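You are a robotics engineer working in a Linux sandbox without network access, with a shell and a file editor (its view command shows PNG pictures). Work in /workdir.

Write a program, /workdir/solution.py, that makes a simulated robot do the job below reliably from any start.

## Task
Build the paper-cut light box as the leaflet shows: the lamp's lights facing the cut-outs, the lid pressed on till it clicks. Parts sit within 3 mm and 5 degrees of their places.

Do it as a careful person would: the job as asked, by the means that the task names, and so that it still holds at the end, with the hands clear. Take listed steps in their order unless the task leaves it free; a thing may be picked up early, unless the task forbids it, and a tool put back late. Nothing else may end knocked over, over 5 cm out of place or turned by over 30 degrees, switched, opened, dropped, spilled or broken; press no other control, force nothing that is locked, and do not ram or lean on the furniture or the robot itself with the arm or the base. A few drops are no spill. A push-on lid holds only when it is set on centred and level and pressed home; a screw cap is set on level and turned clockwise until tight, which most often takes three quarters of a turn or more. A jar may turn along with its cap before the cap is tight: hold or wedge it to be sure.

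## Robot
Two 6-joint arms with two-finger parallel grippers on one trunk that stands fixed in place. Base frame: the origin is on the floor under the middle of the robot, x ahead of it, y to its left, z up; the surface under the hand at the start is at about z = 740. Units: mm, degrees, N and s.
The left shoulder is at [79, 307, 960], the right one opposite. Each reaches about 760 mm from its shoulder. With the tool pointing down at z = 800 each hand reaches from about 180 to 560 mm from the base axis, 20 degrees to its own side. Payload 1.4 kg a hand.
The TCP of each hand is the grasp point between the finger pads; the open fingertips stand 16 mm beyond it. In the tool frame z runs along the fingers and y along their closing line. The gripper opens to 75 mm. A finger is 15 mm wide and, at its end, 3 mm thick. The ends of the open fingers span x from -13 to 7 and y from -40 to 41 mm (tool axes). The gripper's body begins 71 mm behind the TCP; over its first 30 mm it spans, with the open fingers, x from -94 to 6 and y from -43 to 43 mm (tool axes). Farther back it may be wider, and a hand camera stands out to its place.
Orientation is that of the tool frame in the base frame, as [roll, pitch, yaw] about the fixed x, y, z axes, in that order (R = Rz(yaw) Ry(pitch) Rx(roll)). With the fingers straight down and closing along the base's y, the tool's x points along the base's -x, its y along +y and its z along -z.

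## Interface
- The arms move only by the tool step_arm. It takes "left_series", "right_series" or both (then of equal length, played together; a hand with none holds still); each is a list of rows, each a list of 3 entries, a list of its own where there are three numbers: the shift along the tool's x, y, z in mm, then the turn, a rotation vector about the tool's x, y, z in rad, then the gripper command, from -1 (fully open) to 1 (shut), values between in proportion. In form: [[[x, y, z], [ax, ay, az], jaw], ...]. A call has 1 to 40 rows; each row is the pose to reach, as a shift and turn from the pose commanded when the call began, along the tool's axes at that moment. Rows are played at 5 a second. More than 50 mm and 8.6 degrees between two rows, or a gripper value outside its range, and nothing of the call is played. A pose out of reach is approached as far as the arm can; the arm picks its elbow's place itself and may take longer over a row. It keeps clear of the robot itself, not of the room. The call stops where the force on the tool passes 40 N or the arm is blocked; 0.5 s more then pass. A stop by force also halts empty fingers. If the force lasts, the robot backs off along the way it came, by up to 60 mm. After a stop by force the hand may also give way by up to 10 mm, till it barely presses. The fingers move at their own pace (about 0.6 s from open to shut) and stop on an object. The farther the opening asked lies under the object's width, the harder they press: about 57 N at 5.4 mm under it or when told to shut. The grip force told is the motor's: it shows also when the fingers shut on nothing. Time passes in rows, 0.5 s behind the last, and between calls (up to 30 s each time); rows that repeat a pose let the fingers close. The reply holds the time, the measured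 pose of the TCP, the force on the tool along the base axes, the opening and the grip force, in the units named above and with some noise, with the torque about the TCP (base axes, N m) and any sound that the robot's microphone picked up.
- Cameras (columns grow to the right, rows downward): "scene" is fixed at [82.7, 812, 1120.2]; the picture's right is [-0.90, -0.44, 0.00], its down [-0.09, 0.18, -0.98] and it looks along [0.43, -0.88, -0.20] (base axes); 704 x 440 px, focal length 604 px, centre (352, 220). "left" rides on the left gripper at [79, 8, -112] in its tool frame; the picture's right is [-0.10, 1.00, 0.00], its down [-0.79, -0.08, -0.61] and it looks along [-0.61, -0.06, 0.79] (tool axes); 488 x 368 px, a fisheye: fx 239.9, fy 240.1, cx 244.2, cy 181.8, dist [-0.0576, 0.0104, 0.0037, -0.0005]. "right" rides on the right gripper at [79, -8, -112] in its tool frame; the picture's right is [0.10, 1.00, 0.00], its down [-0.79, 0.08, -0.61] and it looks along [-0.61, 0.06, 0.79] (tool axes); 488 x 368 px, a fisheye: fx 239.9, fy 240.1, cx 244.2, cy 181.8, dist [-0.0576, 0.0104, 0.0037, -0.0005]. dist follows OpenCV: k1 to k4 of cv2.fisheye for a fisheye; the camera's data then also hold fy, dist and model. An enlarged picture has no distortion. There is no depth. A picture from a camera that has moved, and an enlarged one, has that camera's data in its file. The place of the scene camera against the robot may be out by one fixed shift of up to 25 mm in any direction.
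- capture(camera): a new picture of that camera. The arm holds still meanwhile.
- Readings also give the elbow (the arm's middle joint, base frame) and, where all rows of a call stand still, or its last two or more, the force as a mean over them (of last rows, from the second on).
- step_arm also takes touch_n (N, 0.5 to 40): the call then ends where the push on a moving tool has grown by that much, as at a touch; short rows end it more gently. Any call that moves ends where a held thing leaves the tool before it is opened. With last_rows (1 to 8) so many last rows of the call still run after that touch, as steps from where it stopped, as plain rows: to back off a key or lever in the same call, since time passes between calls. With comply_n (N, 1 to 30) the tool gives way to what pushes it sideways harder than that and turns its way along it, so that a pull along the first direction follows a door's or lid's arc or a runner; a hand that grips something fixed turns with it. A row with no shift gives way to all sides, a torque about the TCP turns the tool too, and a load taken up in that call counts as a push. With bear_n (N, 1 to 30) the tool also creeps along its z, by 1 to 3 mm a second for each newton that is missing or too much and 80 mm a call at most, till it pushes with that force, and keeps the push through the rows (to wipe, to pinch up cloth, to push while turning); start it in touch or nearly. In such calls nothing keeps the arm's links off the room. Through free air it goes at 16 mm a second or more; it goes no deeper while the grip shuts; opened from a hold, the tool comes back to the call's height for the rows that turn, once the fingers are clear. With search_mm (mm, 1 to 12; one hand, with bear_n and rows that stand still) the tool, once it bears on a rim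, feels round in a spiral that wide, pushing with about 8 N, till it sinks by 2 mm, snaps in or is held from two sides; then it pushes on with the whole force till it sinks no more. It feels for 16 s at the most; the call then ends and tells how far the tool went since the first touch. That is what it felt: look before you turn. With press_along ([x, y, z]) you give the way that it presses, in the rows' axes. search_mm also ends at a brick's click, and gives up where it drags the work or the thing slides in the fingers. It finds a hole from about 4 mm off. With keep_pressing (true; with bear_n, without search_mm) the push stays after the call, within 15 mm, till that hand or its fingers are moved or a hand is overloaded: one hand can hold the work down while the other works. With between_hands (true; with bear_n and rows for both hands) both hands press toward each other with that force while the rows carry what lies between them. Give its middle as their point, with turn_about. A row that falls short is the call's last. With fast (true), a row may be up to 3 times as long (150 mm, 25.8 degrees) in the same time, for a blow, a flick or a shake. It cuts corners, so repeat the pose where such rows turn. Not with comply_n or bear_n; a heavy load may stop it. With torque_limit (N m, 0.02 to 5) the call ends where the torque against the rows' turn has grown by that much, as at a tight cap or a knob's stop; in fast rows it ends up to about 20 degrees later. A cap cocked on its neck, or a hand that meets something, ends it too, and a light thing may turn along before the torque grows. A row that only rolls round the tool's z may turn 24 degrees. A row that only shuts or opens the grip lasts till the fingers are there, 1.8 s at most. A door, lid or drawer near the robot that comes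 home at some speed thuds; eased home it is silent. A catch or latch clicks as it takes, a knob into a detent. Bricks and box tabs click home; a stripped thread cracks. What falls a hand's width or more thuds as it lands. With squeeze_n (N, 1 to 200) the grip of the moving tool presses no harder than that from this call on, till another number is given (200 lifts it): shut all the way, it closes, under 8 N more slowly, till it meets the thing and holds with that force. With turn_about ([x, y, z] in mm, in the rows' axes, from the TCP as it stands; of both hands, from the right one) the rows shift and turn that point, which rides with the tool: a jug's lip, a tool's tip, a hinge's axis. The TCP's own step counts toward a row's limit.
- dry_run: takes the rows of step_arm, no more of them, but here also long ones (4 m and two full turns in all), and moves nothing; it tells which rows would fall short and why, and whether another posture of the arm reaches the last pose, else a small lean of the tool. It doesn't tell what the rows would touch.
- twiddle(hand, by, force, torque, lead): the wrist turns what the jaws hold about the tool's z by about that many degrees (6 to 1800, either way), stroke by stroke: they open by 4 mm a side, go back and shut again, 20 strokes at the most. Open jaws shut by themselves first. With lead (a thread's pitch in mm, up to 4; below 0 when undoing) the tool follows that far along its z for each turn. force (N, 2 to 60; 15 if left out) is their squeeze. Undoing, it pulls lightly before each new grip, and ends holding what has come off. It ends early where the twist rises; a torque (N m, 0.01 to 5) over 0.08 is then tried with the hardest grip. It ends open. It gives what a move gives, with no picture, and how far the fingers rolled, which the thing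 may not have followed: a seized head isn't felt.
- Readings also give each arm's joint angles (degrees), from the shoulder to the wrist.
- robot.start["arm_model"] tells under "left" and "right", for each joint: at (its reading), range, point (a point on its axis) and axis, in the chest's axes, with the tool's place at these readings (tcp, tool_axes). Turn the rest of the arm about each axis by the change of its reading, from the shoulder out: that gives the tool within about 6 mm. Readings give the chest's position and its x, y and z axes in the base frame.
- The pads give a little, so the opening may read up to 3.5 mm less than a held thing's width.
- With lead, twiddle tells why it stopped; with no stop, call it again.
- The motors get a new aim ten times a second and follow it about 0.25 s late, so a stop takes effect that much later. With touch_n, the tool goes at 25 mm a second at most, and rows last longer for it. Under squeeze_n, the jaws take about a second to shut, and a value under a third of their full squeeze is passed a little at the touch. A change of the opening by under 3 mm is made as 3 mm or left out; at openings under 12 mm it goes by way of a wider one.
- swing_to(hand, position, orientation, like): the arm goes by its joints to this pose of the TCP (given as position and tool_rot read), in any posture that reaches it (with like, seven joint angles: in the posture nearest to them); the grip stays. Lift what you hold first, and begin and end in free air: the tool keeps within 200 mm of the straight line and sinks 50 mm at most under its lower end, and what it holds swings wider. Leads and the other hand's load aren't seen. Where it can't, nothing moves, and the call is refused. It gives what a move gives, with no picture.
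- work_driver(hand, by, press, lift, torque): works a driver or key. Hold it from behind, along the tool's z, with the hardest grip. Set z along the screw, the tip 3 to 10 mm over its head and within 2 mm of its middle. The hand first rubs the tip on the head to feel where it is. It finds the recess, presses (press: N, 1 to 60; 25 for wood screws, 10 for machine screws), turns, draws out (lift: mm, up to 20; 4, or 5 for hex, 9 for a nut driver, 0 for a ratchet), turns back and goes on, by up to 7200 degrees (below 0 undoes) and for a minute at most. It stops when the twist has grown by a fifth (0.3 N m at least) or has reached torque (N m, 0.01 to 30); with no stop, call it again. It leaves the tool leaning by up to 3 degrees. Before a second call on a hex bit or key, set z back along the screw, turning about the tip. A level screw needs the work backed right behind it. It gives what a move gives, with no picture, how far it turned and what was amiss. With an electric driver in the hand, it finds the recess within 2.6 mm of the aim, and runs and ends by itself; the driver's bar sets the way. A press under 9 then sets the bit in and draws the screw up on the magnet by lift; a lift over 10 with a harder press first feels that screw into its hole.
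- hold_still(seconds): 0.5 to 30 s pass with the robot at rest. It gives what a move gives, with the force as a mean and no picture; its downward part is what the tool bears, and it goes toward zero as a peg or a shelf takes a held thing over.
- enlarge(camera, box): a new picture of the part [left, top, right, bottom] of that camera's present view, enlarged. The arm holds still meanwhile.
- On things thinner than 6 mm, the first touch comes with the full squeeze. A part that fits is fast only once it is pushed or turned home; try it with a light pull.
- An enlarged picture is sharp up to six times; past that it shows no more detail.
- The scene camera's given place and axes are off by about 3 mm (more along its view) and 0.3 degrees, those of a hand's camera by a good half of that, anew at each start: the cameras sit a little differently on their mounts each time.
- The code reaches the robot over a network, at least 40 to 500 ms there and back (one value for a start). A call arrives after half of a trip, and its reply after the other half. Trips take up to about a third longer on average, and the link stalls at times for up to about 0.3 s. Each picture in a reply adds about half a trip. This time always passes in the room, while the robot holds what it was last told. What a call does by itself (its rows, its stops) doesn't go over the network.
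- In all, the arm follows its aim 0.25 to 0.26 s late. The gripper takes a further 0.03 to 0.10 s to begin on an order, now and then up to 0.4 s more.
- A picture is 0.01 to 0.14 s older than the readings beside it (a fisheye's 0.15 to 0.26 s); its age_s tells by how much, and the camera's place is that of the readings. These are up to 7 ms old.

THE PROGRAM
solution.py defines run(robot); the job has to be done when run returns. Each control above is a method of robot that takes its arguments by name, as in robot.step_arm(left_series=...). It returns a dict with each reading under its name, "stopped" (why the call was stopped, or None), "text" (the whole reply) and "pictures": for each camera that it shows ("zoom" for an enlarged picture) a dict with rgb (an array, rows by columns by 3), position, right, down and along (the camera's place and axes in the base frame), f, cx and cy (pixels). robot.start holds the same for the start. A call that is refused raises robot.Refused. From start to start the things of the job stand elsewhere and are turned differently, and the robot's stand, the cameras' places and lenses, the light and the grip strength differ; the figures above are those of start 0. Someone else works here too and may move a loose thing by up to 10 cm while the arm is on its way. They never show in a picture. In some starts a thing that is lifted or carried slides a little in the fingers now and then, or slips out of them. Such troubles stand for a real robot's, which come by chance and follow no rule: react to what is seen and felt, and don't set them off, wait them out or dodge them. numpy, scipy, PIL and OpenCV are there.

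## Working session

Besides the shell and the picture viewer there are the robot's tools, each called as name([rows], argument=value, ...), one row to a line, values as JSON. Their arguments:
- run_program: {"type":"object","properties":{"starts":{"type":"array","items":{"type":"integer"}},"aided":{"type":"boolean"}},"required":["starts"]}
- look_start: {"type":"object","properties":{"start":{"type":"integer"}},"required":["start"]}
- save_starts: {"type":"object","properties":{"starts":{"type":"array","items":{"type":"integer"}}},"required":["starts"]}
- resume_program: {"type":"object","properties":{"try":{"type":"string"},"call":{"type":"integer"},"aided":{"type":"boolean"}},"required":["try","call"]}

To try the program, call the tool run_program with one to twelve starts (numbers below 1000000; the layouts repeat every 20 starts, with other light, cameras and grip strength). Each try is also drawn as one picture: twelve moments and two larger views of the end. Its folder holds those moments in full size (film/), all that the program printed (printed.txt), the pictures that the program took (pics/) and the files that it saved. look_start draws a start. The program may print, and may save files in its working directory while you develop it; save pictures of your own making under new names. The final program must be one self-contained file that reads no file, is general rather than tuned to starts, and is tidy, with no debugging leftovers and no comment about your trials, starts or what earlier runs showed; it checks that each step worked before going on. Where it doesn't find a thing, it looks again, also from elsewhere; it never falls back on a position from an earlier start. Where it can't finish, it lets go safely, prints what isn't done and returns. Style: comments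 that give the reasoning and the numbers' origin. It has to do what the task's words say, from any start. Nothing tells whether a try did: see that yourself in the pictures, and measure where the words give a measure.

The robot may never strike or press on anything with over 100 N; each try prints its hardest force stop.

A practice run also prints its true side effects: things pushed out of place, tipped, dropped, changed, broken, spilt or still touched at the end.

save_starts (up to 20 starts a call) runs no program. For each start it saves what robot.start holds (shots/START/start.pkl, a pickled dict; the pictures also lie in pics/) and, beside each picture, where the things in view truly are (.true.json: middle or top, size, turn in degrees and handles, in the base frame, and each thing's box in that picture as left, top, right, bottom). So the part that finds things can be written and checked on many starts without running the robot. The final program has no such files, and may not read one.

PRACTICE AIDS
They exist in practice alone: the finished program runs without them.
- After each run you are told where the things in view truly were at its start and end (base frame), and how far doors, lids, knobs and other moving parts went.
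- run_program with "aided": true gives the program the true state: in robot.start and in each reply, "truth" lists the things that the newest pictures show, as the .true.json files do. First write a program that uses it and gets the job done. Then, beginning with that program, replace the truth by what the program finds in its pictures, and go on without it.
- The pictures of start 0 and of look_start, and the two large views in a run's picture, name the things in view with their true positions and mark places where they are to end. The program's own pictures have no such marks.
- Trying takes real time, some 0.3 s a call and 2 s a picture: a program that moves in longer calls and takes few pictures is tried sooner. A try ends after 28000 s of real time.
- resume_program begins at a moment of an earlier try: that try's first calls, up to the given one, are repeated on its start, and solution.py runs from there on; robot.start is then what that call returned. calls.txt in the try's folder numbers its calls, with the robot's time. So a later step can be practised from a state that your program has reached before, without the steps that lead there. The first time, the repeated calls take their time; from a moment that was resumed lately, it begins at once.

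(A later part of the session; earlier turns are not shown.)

View /workdir/pics/survey0.png

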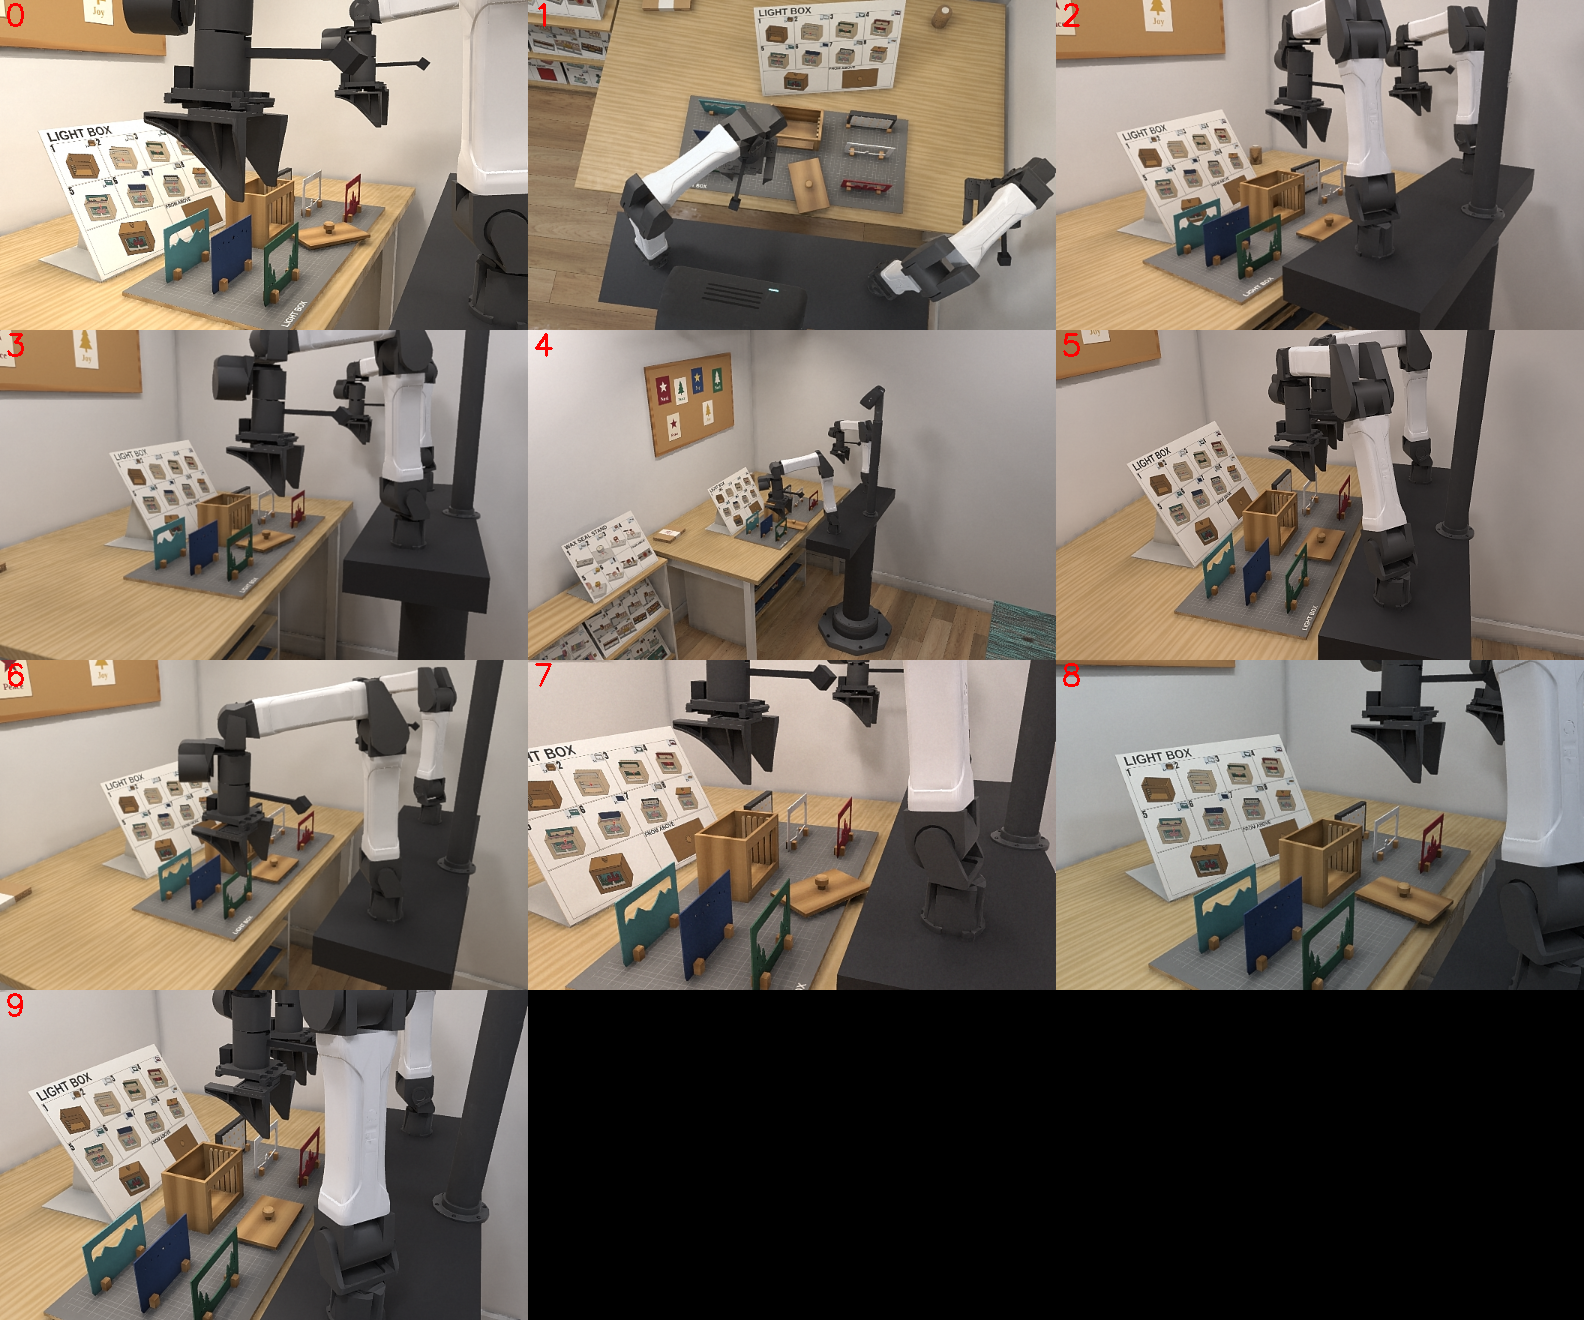

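View /workdir/pics/survey1.png

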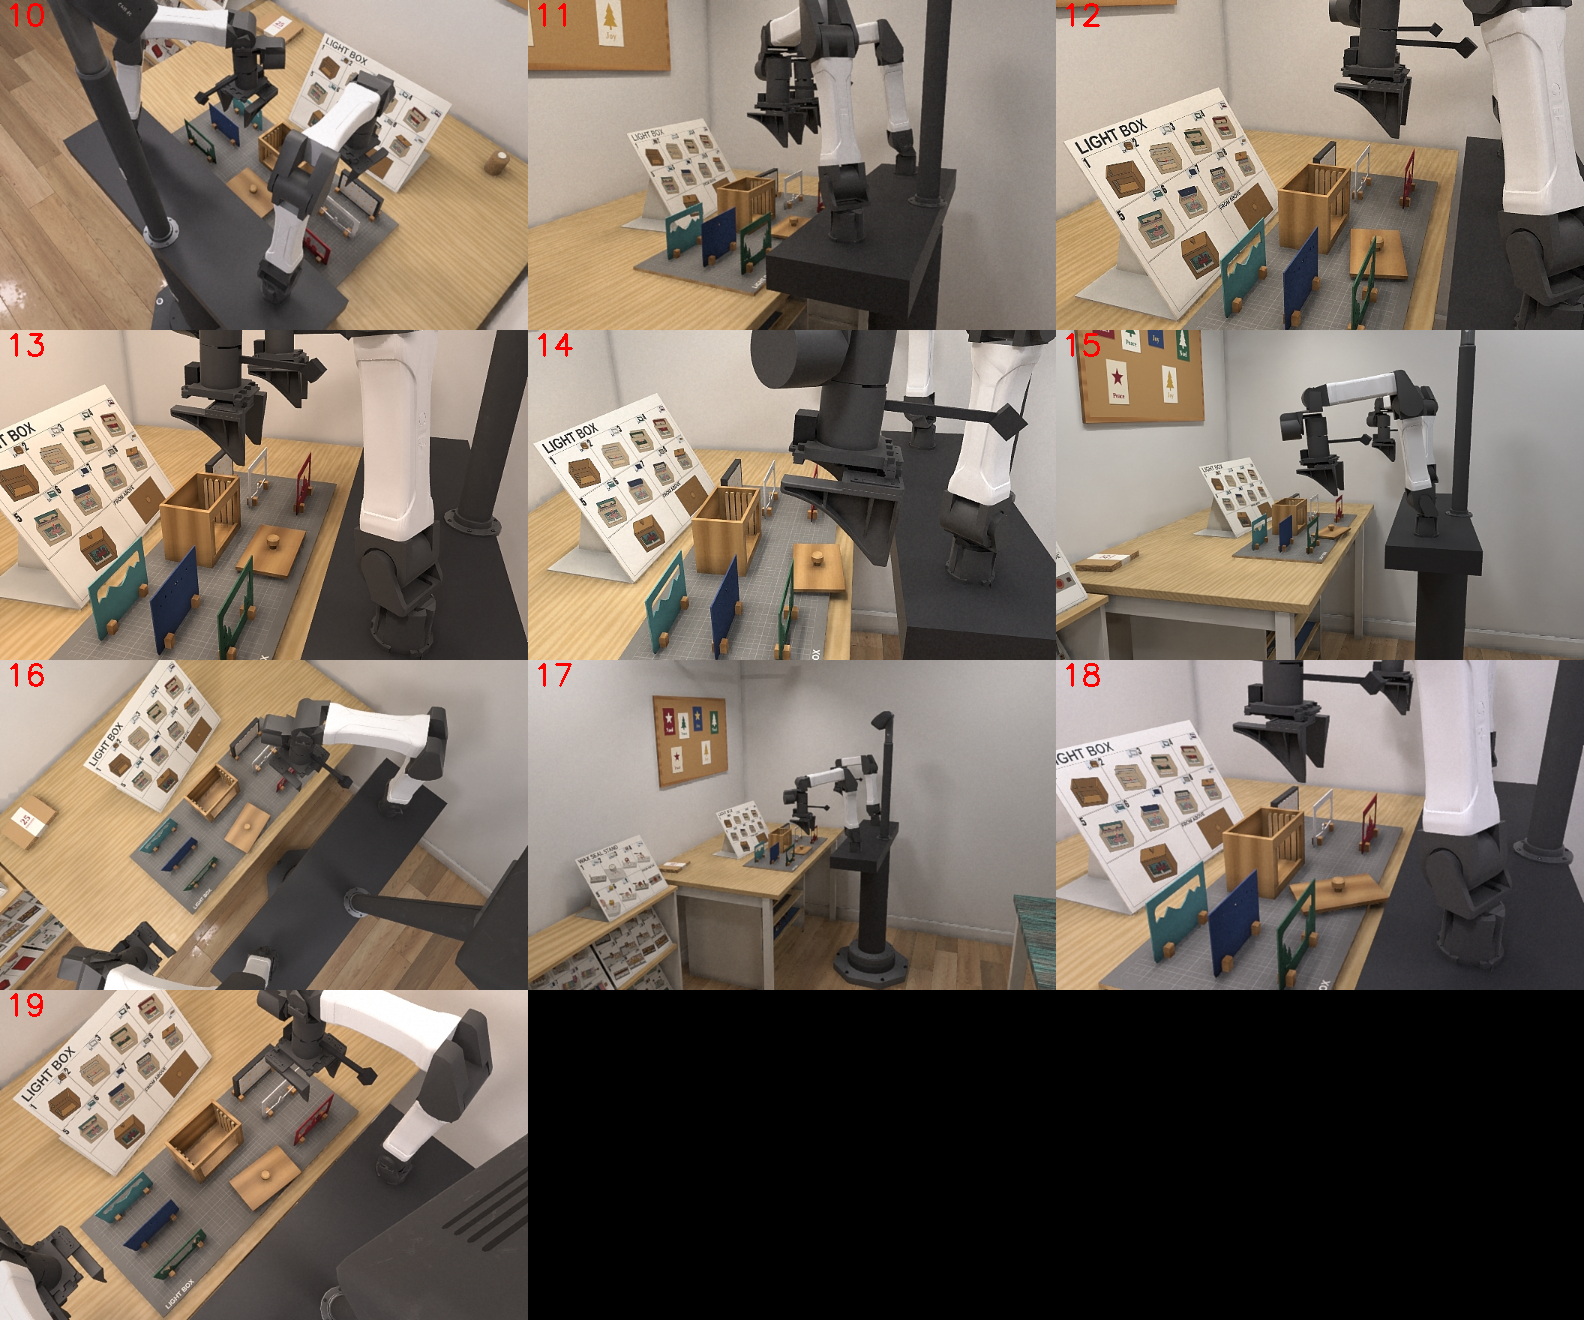

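```bash
cd /workdir; cat > solution.py <<'E'
import numpy as np
def run(robot):
    import os
    print(os.getcwd())
    print([m for m in dir(robot) if not m.startswith('_')])
    print(robot.start.get('truth'))
    for box in ([300,0,505,128],[305,20,405,82],[400,15,500,77],[305,55,405,117],[395,52,495,114],[310,130,420,210],[410,135,520,205],[410,180,520,265],[325,200,425,290]):
        r=robot.enlarge(camera='scene',box=box)
        print(r['text']); print({k:(v if k!='rgb' else v.shape) for k,v in r['pictures']['zoom'].items()})
    r=robot.enlarge(camera='right',box=[144,100,344,250])
    print(r['text']); print({k:(v if k!='rgb' else v.shape) for k,v in r['pictures']['zoom'].items()})
    r=robot.capture(camera='right')
    print(r['text'], r.keys(), r['pictures'].keys())
    r=robot.step_arm(right_series=[[[0,0,0],[0,0,0],-1]])
    print(r['text'], r.keys(), r['pictures'].keys())
    r=robot.dry_run(right_series=[[[0,0,100],[0,0,0],-1],[[-600,0,100],[0,0,0],-1]])
    print(r)
E
```

```text
(no output)
```

run_program(starts=[1], aided=true)

```text
start 1: the program ran to its end; ended at 4 s after 13 calls; force stops 0; side effects: none; picture: runs/003_start1/film.png
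truly, at the start (base frame, mm): snowman cut-out middle [440.0, -250.0, 798.0], turned -90.0 degrees; fir tree cut-out middle [330.0, 200.0, 798.0], turned -90.0 degrees; village cut-out middle [330.0, -250.0, 798.0], turned -90.0 degrees; mountain cut-out middle [520.0, 200.0, 798.0], turned -90.0 degrees; night sky cut-out middle [425.0, 200.0, 798.0], turned -90.0 degrees; battery lamp panel middle [535.0, -250.0, 797.0], turned -90.0 degrees; light box lid middle [320.0, -85.0, 767.0], turned -161.0 degrees; light box board middle [420.0, -25.0, 753.0], turned -90.0 degrees; light box frame middle [480.0, -25.0, 806.0], turned -90.0 degrees
truly, at the end (base frame, mm): snowman cut-out middle [440.0, -250.0, 798.0], turned -90.0 degrees; fir tree cut-out middle [330.0, 200.0, 798.0], turned -90.0 degrees; village cut-out middle [330.0, -250.0, 798.0], turned -90.0 degrees; mountain cut-out middle [520.0, 200.0, 798.0], turned -90.0 degrees; night sky cut-out middle [425.0, 200.0, 798.0], turned -90.0 degrees; battery lamp panel middle [535.0, -250.0, 797.0], turned -90.0 degrees; light box lid middle [320.0, -85.0, 767.0], turned -161.0 degrees; light box board middle [420.0, -25.0, 753.0], turned -90.0 degrees; light box frame middle [480.0, -25.0, 806.0], turned -90.0 degrees
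rip_force: 0.0
right_joint angles: [-43.6, 4.9, 0.0, 94.3, 80.7, 90.3, -43.2]
right_elbow: [91.0, -329.0, 1222.9]
right joints allow a turn about the tool's z of: [170.0, -70.0]
chest position: [0.1, 0.0, 960.0]
chest axes: [[1.0, 0.0, 0.0], [0.0, 1.0, 0.0], [0.0, 0.0, 1.0]] dict_keys(['stopped', 'text', 'time_s', 'left_position', 'left_tool_rot', 'left_wrist_force', 'left_mean force', 'left_torque', 'left_gripper_width', 'left_grip_force', 'left_joint angles', 'left_elbow', 'right_position', 'right_tool_rot', 'right_wrist_force', 'right_mean force', 'right_torque', 'right_gripper_width', 'right_grip_force', 'right_joint angles', 'right_elbow', "right joints allow a turn about the tool's z of", 'chest position', 'chest axes', 'truth', 'pictures']) dict_keys([])
{'stopped': None, 'text': 'right hand would fall short: row 2 (row 2: joint 4 at its end (1 is at the shoulder); short by 359.0 mm and 0.0 degrees; no clear posture reaches the last pose from here)', 'right hand would fall short': 'row 2 (row 2: joint 4 at its end (1 is at the shoulder); short by 359.0 mm and 0.0 degrees; no clear posture reaches the last pose from here)', 'truth': [{'name': 'snowman cut-out', 'centre': [440.0, -250.0, 798.0], 'size': [139.0, 2.0, 100.0], 'yaw': -90.0, 'tilt': 0, 'foot_top_z': [748.0, 848.0]}, {'name': 'fir tree cut-out', 'centre': [330.0, 200.0, 798.0], 'size': [139.0, 2.0, 100.0], 'yaw': -90.0, 'tilt': 0, 'foot_top_z': [748.0, 848.0]}, {'name': 'village cut-out', 'centre': [330.0, -250.0, 798.0], 'size': [139.0, 2.0, 100.0], 'yaw': -90.0, 'tilt': 0, 'foot_top_z': [748.0, 848.0]}, {'name': 'mountain cut-out', 'centre': [520.0, 200.0, 798.0], 'size': [139.0, 2.0, 100.0], 'yaw': -90.0, 'tilt': 0, 'foot_top_z': [748.0, 848.0]}, {'name': 'night sky cut-out', 'centre': [425.0, 200.0,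 798.0], 'size': [139.0, 2.0, 100.0], 'yaw': -90.0, 'tilt': 0, 'foot_top_z': [748.0, 848.0]}, {'name': 'battery lamp panel', 'centre': [535.0, -250.0, 797.0], 'size': [138.0, 15.0, 98.0], 'yaw': -90.0, 'tilt': 0, 'foot_top_z': [748.0, 846.0]}, {'name': 'light box lid', 'centre': [320.0, -85.0, 767.0], 'size': [156.0, 96.0, 38.0], 'yaw': -161.0, 'tilt': 0, 'foot_top_z': [748.0, 786.0]}, {'name': 'light box board', 'centre': [420.0, -25.0, 753.0], 'size': [700.0, 300.0, 26.0], 'yaw': -90.0, 'tilt': 0, 'foot_top_z': [740.0, 766.0]}, {'name': 'light box frame', 'centre': [480.0, -25.0, 806.0], 'size': [156.0, 96.0, 116.0], 'yaw': -90.0, 'tilt': 0, 'foot_top_z': [748.0, 864.0]}], 'pictures': {}}
```

```bash
cd /workdir; ls -R runs/003_start1; head -c 5000 runs/003_start1/printed.txt; cat runs/003_start1/calls.txt
```

```text
runs/003_start1:
calls.txt
film
film.png
pics
printed.txt
solution.py

runs/003_start1/film:
00_0s.png
01_0s.png
02_0s.png
03_0s.png
04_0s.png
05_0s.png
06_4s.png
07_4s.png
08_4s.png
09_4s.png
10_4s.png
11_4s.png

runs/003_start1/pics:
000_left.json
000_left.png
000_right.json
000_right.png
000_scene.json
000_scene.png
001_zoom.json
001_zoom.png
002_zoom.json
002_zoom.png
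003_zoom.json
003_zoom.png
004_zoom.json
004_zoom.png
005_zoom.json
005_zoom.png
006_zoom.json
006_zoom.png
007_zoom.json
007_zoom.png
008_zoom.json
008_zoom.png
009_zoom.json
009_zoom.png
010_zoom.json
010_zoom.png
011_right.json
011_right.png
/workdir/runs/003_start1
['Refused', 'start']
[{'name': 'snowman cut-out', 'centre': [440.0, -250.0, 798.0], 'size': [139.0, 2.0, 100.0], 'yaw': -90.0, 'tilt': 0, 'foot_top_z': [748.0, 848.0]}, {'name': 'fir tree cut-out', 'centre': [330.0, 200.0, 798.0], 'size': [139.0, 2.0, 100.0], 'yaw': -90.0, 'tilt': 0, 'foot_top_z': [748.0, 848.0]}, {'name': 'village cut-out', 'centre': [330.0, -250.0, 798.0], 'size': [139.0, 2.0, 100.0], 'yaw': -90.0, 'tilt': 0, 'foot_top_z': [748.0, 848.0]}, {'name': 'mountain cut-out', 'centre': [520.0, 200.0, 798.0], 'size': [139.0, 2.0, 100.0], 'yaw': -90.0, 'tilt': 0, 'foot_top_z': [748.0, 848.0]}, {'name': 'night sky cut-out', 'centre': [425.0, 200.0, 798.0], 'size': [139.0, 2.0, 100.0], 'yaw': -90.0, 'tilt': 0, 'foot_top_z': [748.0, 848.0]}, {'name': 'battery lamp panel', 'centre': [535.0, -250.0, 797.0], 'size': [138.0, 15.0, 98.0], 'yaw': -90.0, 'tilt': 0, 'foot_top_z': [748.0, 846.0]}, {'name': 'light box lid', 'centre': [320.0, -85.0, 767.0], 'size': [156.0, 96.0, 38.0], 'yaw': -161.0, 'tilt': 0, 'foot_top_z': [748.0, 786.0]}, {'name': 'light box board', 'centre': [420.0, -25.0, 753.0], 'size': [700.0, 300.0, 26.0], 'yaw': -90.0, 'tilt': 0, 'foot_top_z': [740.0, 766.0]}, {'name': 'light box frame', 'centre': [480.0, -25.0, 806.0], 'size': [156.0, 96.0, 116.0], 'yaw': -90.0, 'tilt': 0, 'foot_top_z': [748.0, 864.0]}]
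3.43 times; it has an f, cx and cy of its own
{'position': array([  42.8,  -80.9, 2119. ]), 'right': array([ 0.1265, -0.992 ,  0.    ]), 'down': array([-0.9622, -0.1227, -0.2433]), 'along': array([ 0.2413,  0.0308, -0.97  ]), 'f': 2075.8, 'cx': 178.6, 'cy': 755.5, 'age_s': 0.048, 'rgb': (440, 704, 3)}
7.04 times; it has an f, cx and cy of its own
{'position': array([  42.8,  -80.9, 2119. ]), 'right': array([ 0.1265, -0.992 ,  0.    ]), 'down': array([-0.9622, -0.1227, -0.2433]), 'along': array([ 0.2413,  0.0308, -0.97  ]), 'f': 4255.3, 'cx': 330.9, 'cy': 1409.8, 'age_s': 0.089, 'rgb': (440, 704, 3)}
7.04 times; it has an f, cx and cy of its own
{'position': array([  42.8,  -80.9, 2119. ]), 'right': array([ 0.1265, -0.992 ,  0.    ]), 'down': array([-0.9622, -0.1227, -0.2433]), 'along': array([ 0.2413,  0.0308, -0.97  ]), 'f': 4255.3, 'cx': -337.9, 'cy': 1445.0, 'age_s': 0.053, 'rgb': (440, 704, 3)}
7.04 times; it has an f, cx and cy of its own
{'position': array([  42.8,  -80.9, 2119. ]), 'right': array([ 0.1265, -0.992 ,  0.    ]), 'down': array([-0.9622, -0.1227, -0.2433]), 'along': array([ 0.2413,  0.0308, -0.97  ]), 'f': 4255.3, 'cx': 330.9, 'cy': 1163.4, 'age_s': 0.074, 'rgb': (440, 704, 3)}
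7.04 times; it has an f, cx and cy of its own
{'position': array([  42.8,  -80.9, 2119. ]), 'right': array([ 0.1265, -0.992 ,  0.    ]), 'down': array([-0.9622, -0.1227, -0.2433]), 'along': array([ 0.2413,  0.0308, -0.97  ]), 'f': 4255.3, 'cx': -302.7, 'cy': 1184.5, 'age_s': 0.049, 'rgb': (440, 704, 3)}
5.50 times; it has an f, cx and cy of its own
{'position': array([  42.8,  -80.9, 2119. ]), 'right': array([ 0.1265, -0.992 ,  0.    ]), 'down': array([-0.9622, -0.1227, -0.2433]), 'along': array([ 0.2413,  0.0308, -0.97  ]), 'f': 3324.4, 'cx': 280.5, 'cy': 495.0, 'age_s': 0.079, 'rgb': (440, 704, 3)}
6.29 times; it has an f, cx and cy of its own
{'position': array([  42.8,  -80.9, 2119. ]), 'right': array([ 0.1265, -0.992 ,  0.    ]), 'down': array([-0.9622, -0.1227, -0.2433]), 'along': array([ 0.2413,  0.0308, -0.97  ]), 'f': 3799.4, 'cx': -358.3, 'cy': 534.3, 'age_s': 0.044, 'rgb': (440, 704, 3)}
5.18 times; it has an f, cx and cy of its own
{'position': array([  42.8,  -80.9, 2119. ]), 'right': array([ 0.1265, -0.992 ,  0.    ]), 'down': array([-0.9622, -0.1227, -0.2433]), 'along': array([ 0.2413,  0.0308, -0.97  ]), 'f': 3128.9, 'cx': -232.9, 'cy': 207.1, 'age_s': 0.075, 'rgb': (440, 704, 3)}
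4.89 times; it has an f, cx and cy of its own
{'position': array([  42.8,  -80.9, 2119. ]), 'right': array([ 0.1265, -0.992 ,  0.    ]), 'down': array([-0.9622, -0.1227, -0.2433]), 'along': array([ 0.2413,  0.0308, -0.97  ]), 'f': 2955.1, 'cx': 239.6, 'cy': 97.8, 'age_s': 0.049, 'rgb': (440, 704, 3)}
2.16 times; it has an f, cx and cy of its own
{'position': array([ 150.1, -509.8, 1115.7]), 'right': array([-0.0906,  0.9959, -0.0046]), 'down': array([0.7888, 0.0746, 0.6101]), 'along': array([ 0.6079,  0.0517, -0.7923]), 'f': 517.3, 'cx': 244.4, 'cy': 261.7, 'age_s': 0.2, 'rgb': (488, 488, 3)}
taken dict_keys(['stopped', 'text', 'taken', 'truth', 'pictures']) dict_keys(['right'])
time_s: 3.4
left_position: [265.9, 62.6, 1006.2]
left_tool_rot: [-180.0, 0.4, 179.5]
left_wrist_force: [0.5, -0.4, -0.4]
left_mean force: [-0.01, 0.33, -0.02]
left_torque: [-0.02, 0.0, -0.02]
left_gripper_width: 75.0
left_grip_force: 0.0
left_joint angles: [43.7, 16.2, 0.0, 80.0, 83.5, 90.3, 43.2]
left_elbow: [128.0, 234.8, 1214.0]
right_position: [228.8, -503.3, 1003.0]
right_tool_rot: [-179.7, -0.1, 179.7]
right_wrist_force: [-0.3, 1.0, 0.7]
right_mean force: [0.1, 0.08, 0.26]
right_torque: [0.01, -0.01 0.1 s enlarge
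2 0.4 s enlarge
3 0.6 s enlarge
4 0.8 s enlarge
5 1.1 s enlarge
6 1.3 s enlarge
7 1.5 s enlarge
8 1.7 s enlarge
9 2.0 s enlarge
10 2.2 s enlarge
11 2.5 s capture
12 3.4 s step_arm
13 3.5 s dry_run
```

```bash
cd /workdir; cat > mont.py <<'E'
import sys, cv2, numpy as np
def mont(files,out,cols=2,w=None,label=True):
    ims=[cv2.imread(f) if isinstance(f,str) else f for f in files]
    if w: ims=[cv2.resize(i,(w,int(i.shape[0]*w/i.shape[1])),interpolation=cv2.INTER_CUBIC if w>i.shape[1] else cv2.INTER_AREA) for i in ims]
    H=max(i.shape[0] for i in ims); W=max(i.shape[1] for i in ims)
    rows=(len(ims)+cols-1)//cols
    g=np.zeros((rows*H,cols*W,3),np.uint8)
    for k,i in enumerate(ims):
        r,c=divmod(k,cols); g[r*H:r*H+i.shape[0],c*W:c*W+i.shape[1]]=i
        if label and isinstance(files[k],str): cv2.putText(g,files[k].split('/')[-1][:-4],(c*W+3,r*H+12),0,.45,(0,255,255),1)
    cv2.imwrite(out,g)
if __name__=='__main__':
    mont(sys.argv[4:],sys.argv[1],int(sys.argv[2]),int(sys.argv[3]))
E
P=runs/003_start1/pics; python3 mont.py pics/m1.png 2 0 $P/002_zoom.png $P/003_zoom.png $P/004_zoom.png $P/005_zoom.png;  python3 mont.py pics/m2.png 2 0 $P/001_zoom.png $P/006_zoom.png $P/007_zoom.png $P/008_zoom.png $P/009_zoom.png $P/010_zoom.png
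```

```text
(no output)
```

View /workdir/pics/m1.png

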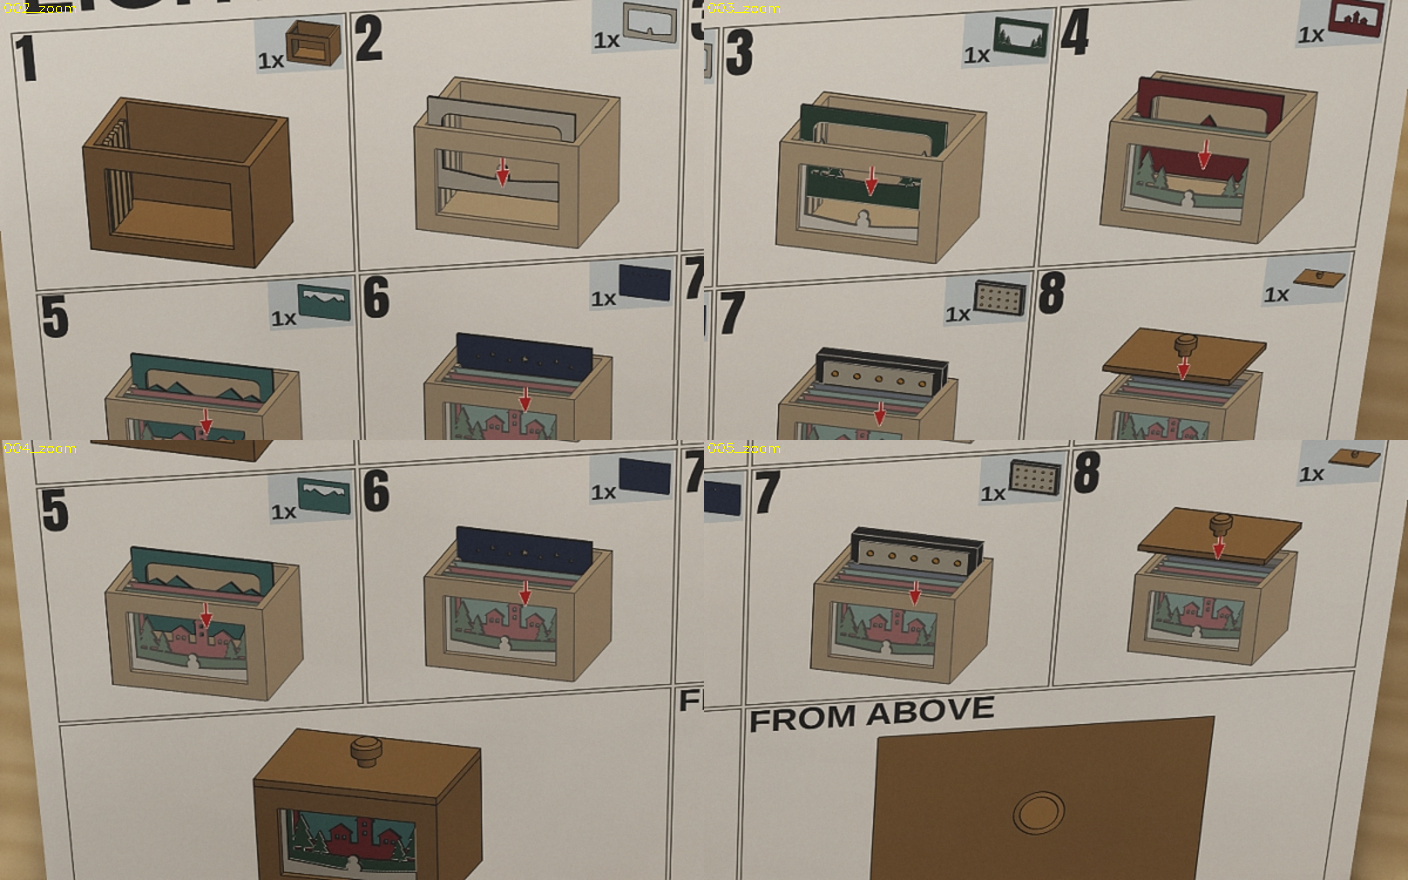

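View /workdir/pics/m2.png

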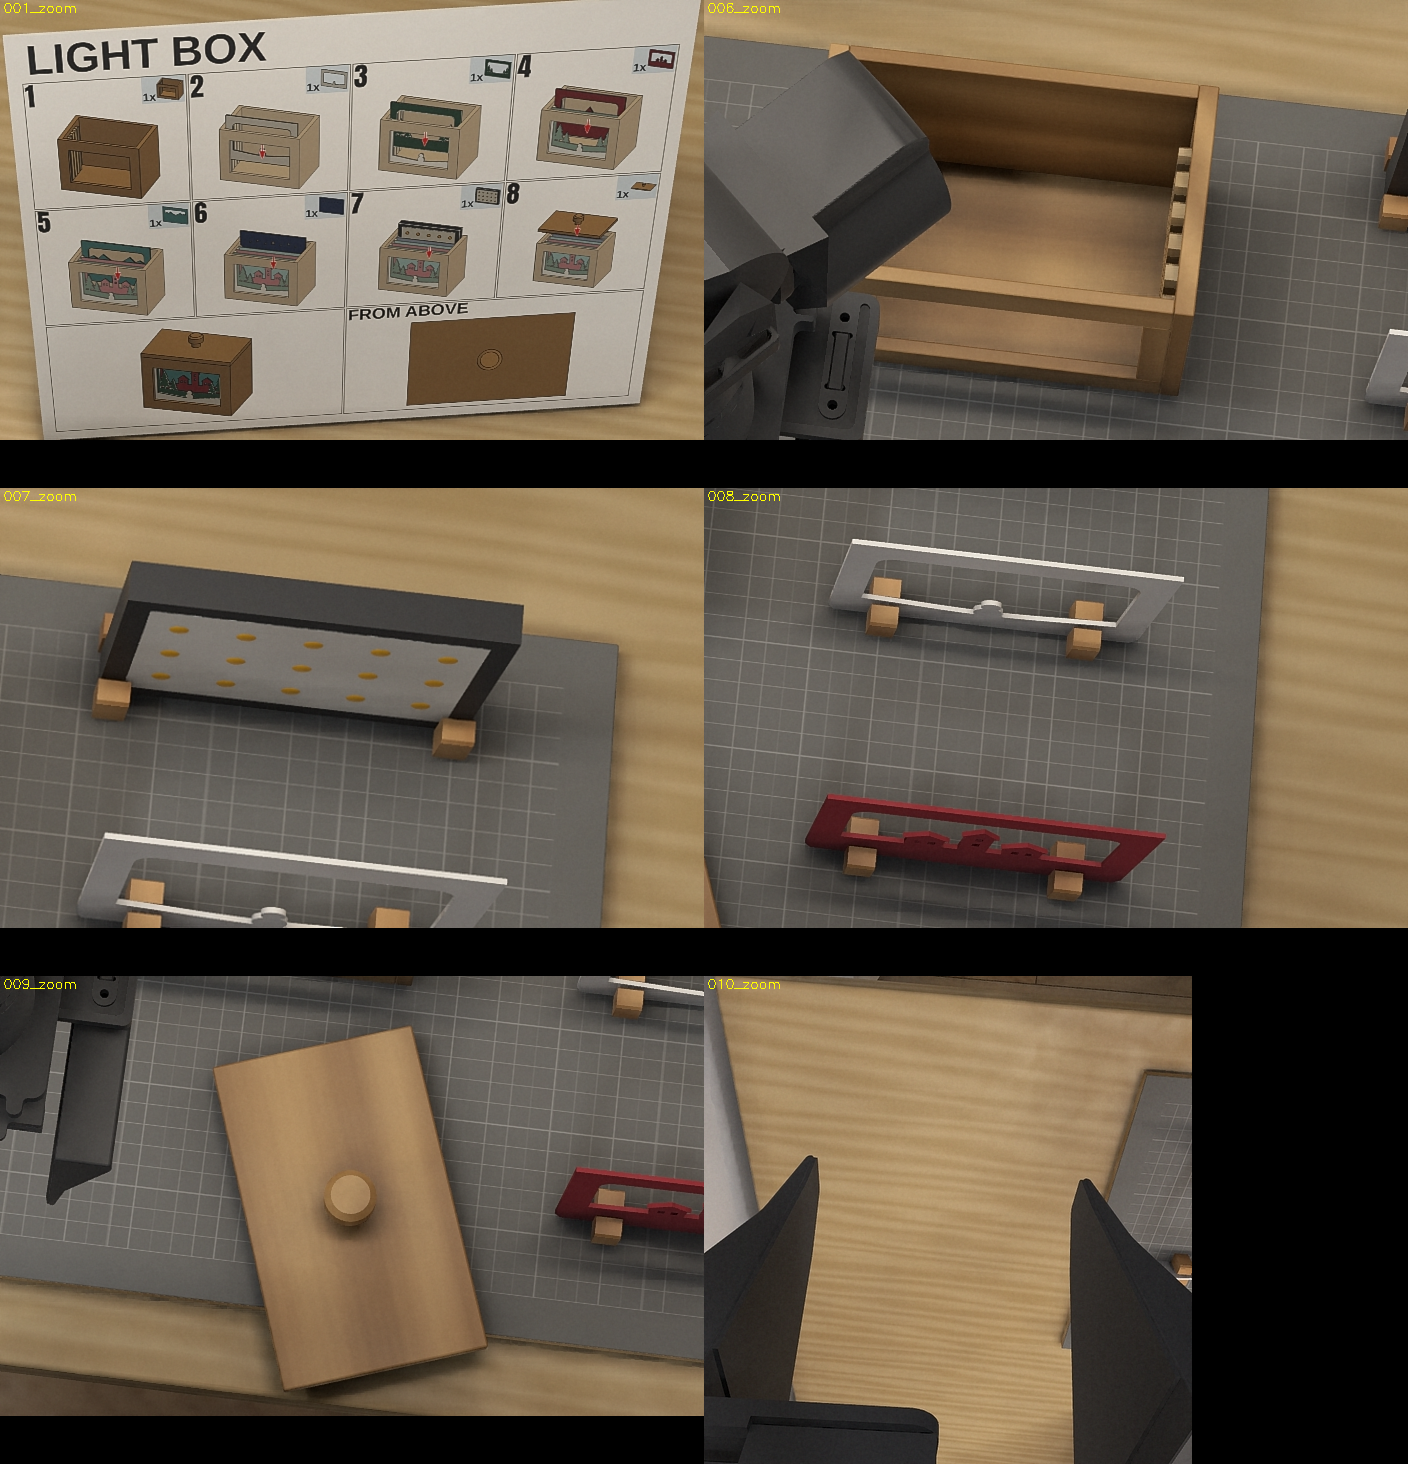

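View /workdir/runs/003_start1/film.png

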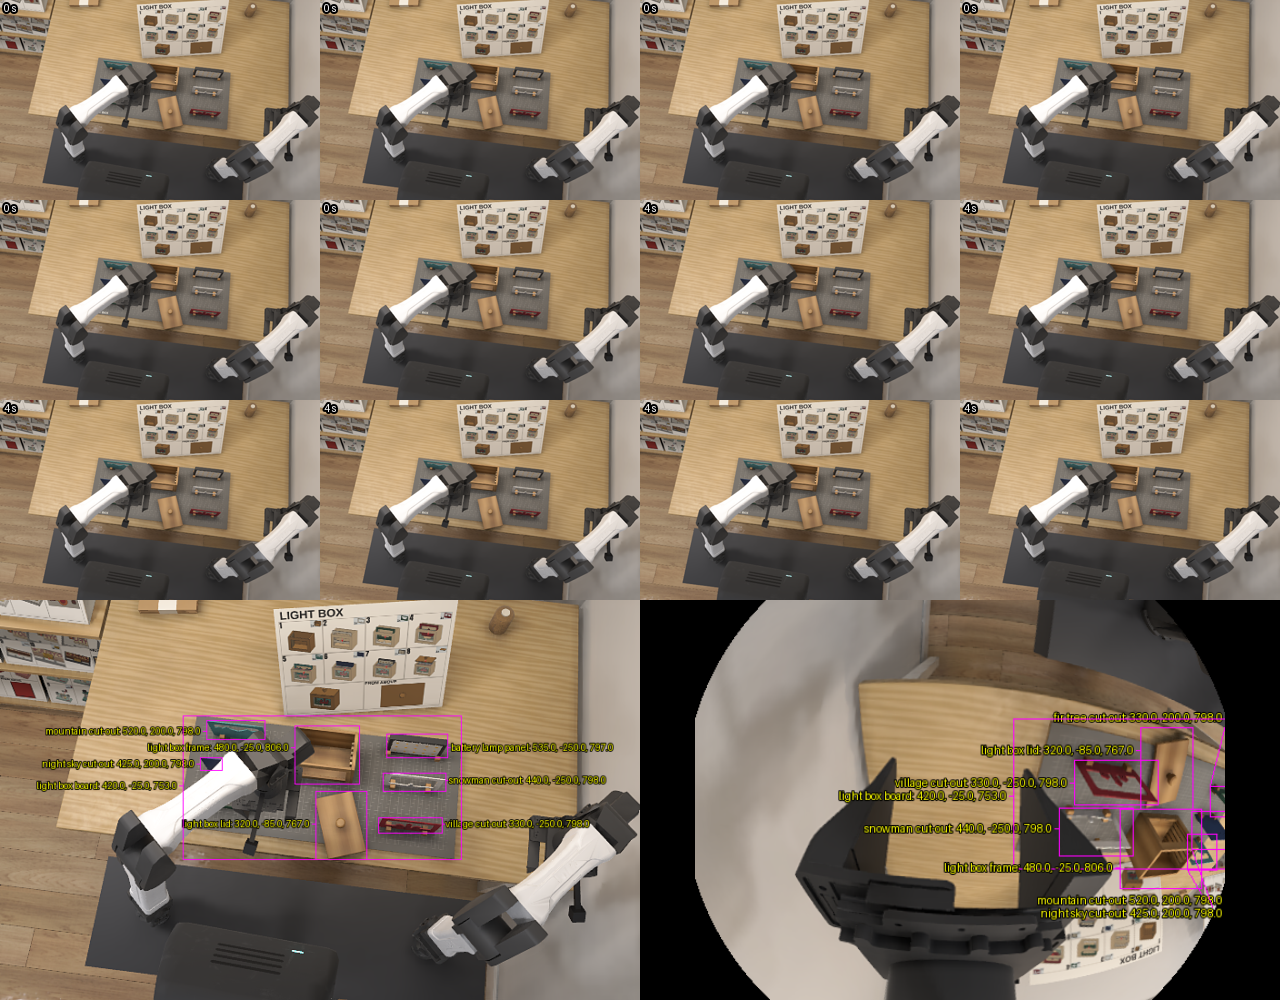

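```bash
cd /workdir; cat > kin0.py <<'E'
import pickle, numpy as np
from scipy.spatial.transform import Rotation as Ro
np.set_printoptions(precision=3,suppress=True,linewidth=200)
for s in (0,1,8):
  d=pickle.load(open(f'shots/{s}/start.pkl','rb'))
  for h in ('left','right'):
    m=d['arm_model'][h]
    idx=[0,1,3,4,5,6]
    P=[np.array(m['point'][i]) for i in idx]; A=[np.array(m['axis'][i]) for i in idx]; at=np.radians([m['at'][i] for i in idx])
    ref=np.radians([0,0,90,0,90,0])
    # move to the reference posture
    T=np.eye(4); out=[]
    for p,a,q0,q in zip(P,A,at,ref):
        out.append((T[:3,:3]@p+T[:3,3],T[:3,:3]@a))
        R=Ro.from_rotvec(a/np.linalg.norm(a)*(q-q0)).as_matrix(); M=np.eye(4); M[:3,:3]=R; M[:3,3]=p-R@p; T=T@M
    print(s,h)
    for o in out: print('  ',*o)
    ta=np.array(m['tool_axes'])
    print('  tcp',T[:3,:3]@np.array(m['tcp'])+T[:3,3], (T[:3,:3]@ta.T).T.ravel())
    R=Ro.from_euler('xyz',d[h+'_tool_rot'],degrees=True).as_matrix()
    c=d['pictures'][h]
    print('  cam',R.T@(c['position']-np.array(d[h+'_position'])),R.T@c['right'],R.T@c['down'],R.T@c['along'])
E
python3 kin0.py
```

```text
0 left
   [ 60.  300.  -40.9] [ 0.  0. -1.]
   [ 80.052 299.989  -0.   ] [-0.  1.  0.]
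   [ 79.989 300.04  263.974] [-0.  1. -0.]
   [325.066 299.984 323.933] [-0.  1.  0.]
   [399.064 300.057 363.349] [0. 0. 1.]
   [434.373 300.018 323.928] [-1. -0.  0.]
  tcp [565.368 300.007 279.857] [-0.  0. -1. -0.  1.  0.  1.  0. -0.]
  cam [  79.813    7.304 -112.348] [-0.097  0.995  0.003] [-0.788 -0.075 -0.612] [-0.609 -0.062  0.791]
0 right
   [  60.  -300.   -40.9] [0. 0. 1.]
   [  80.026 -299.928    0.   ] [-0.  1.  0.]
   [  80.031 -299.962  264.046] [-0.  1.  0.]
   [ 325.008 -299.936  323.967] [-0.  1.  0.]
   [ 398.953 -299.951  363.516] [ 0.  0. -1.]
   [ 434.309 -300.017  324.013] [ 1.  0. -0.]
  tcp [ 565.325 -299.965  279.947] [ 0.  0. -1. -0.  1.  0.  1.  0. -0.]
  cam [  78.937   -8.341 -112.715] [0.099 0.995 0.002] [-0.787  0.08  -0.611] [-0.608  0.059  0.792]
1 left
   [ 60.  300.  -40.9] [ 0.  0. -1.]
   [ 79.945 299.968   0.   ] [0. 1. 0.]
   [ 80.04  299.982 263.996] [ 0.  1. -0.]
   [325.02  299.994 324.061] [0. 1. 0.]
   [399.021 300.002 363.508] [ 0. -0.  1.]
   [434.322 299.966 324.077] [-1.  0.  0.]
  tcp [565.331 300.023 280.098] [-0.  0. -1.  0.  1.  0.  1. -0. -0.]
  cam [  78.284    7.31  -112.349] [-0.098  0.995  0.   ] [-0.787 -0.078 -0.612] [-0.609 -0.06   0.791]
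1 right
   [  60.  -300.   -40.9] [0. 0. 1.]
   [  80.017 -300.001    0.   ] [0. 1. 0.]
   [  80.056 -299.992  263.96 ] [0. 1. 0.]
   [ 325.007 -299.999  323.963] [0. 1. 0.]
   [ 399.003 -300.064  363.462] [-0.  0. -1.]
   [ 434.307 -299.984  323.976] [ 1. -0. -0.]
  tcp [ 565.273 -300.001  279.969] [-0. -0. -1.  0.  1. -0.  1. -0. -0.]
  cam [  78.949   -7.639 -112.524] [ 0.097  0.995 -0.001] [-0.787  0.077 -0.612] [-0.609  0.06   0.791]
8 left
   [ 60.  300.  -40.9] [ 0.  0. -1.]
   [ 79.965 299.955   0.   ] [0. 1. 0.]
   [ 80.011 299.982 264.035] [ 0.  1. -0.]
   [324.95  299.974 323.985] [ 0.  1. -0.]
   [398.916 299.92  363.513] [-0.  0.  1.]
   [434.161 300.004 323.995] [-1.  0. -0.]
  tcp [565.211 299.982 280.021] [ 0. -0. -1.  0.  1. -0.  1. -0.  0.]
  cam [  78.299    7.232 -112.684] [-0.098  0.995 -0.001] [-0.788 -0.078 -0.611] [-0.608 -0.059  0.792]
8 right
   [  60.  -300.   -40.9] [0. 0. 1.]
   [  79.961 -299.975    0.   ] [-0.  1.  0.]
   [  79.987 -299.98   263.97 ] [-0.  1. -0.]
   [ 325.055 -299.917  324.012] [-0.  1.  0.]
   [ 399.055 -299.923  363.48 ] [-0. -0. -1.]
   [ 434.357 -299.954  323.997] [ 1.  0. -0.]
  tcp [ 565.31  -299.917  279.956] [-0.  0. -1. -0.  1.  0.  1.  0. -0.]
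  cam [  78.838   -7.416 -112.789] [ 0.096  0.995 -0.001] [-0.788  0.075 -0.611] [-0.608  0.059  0.792]
```

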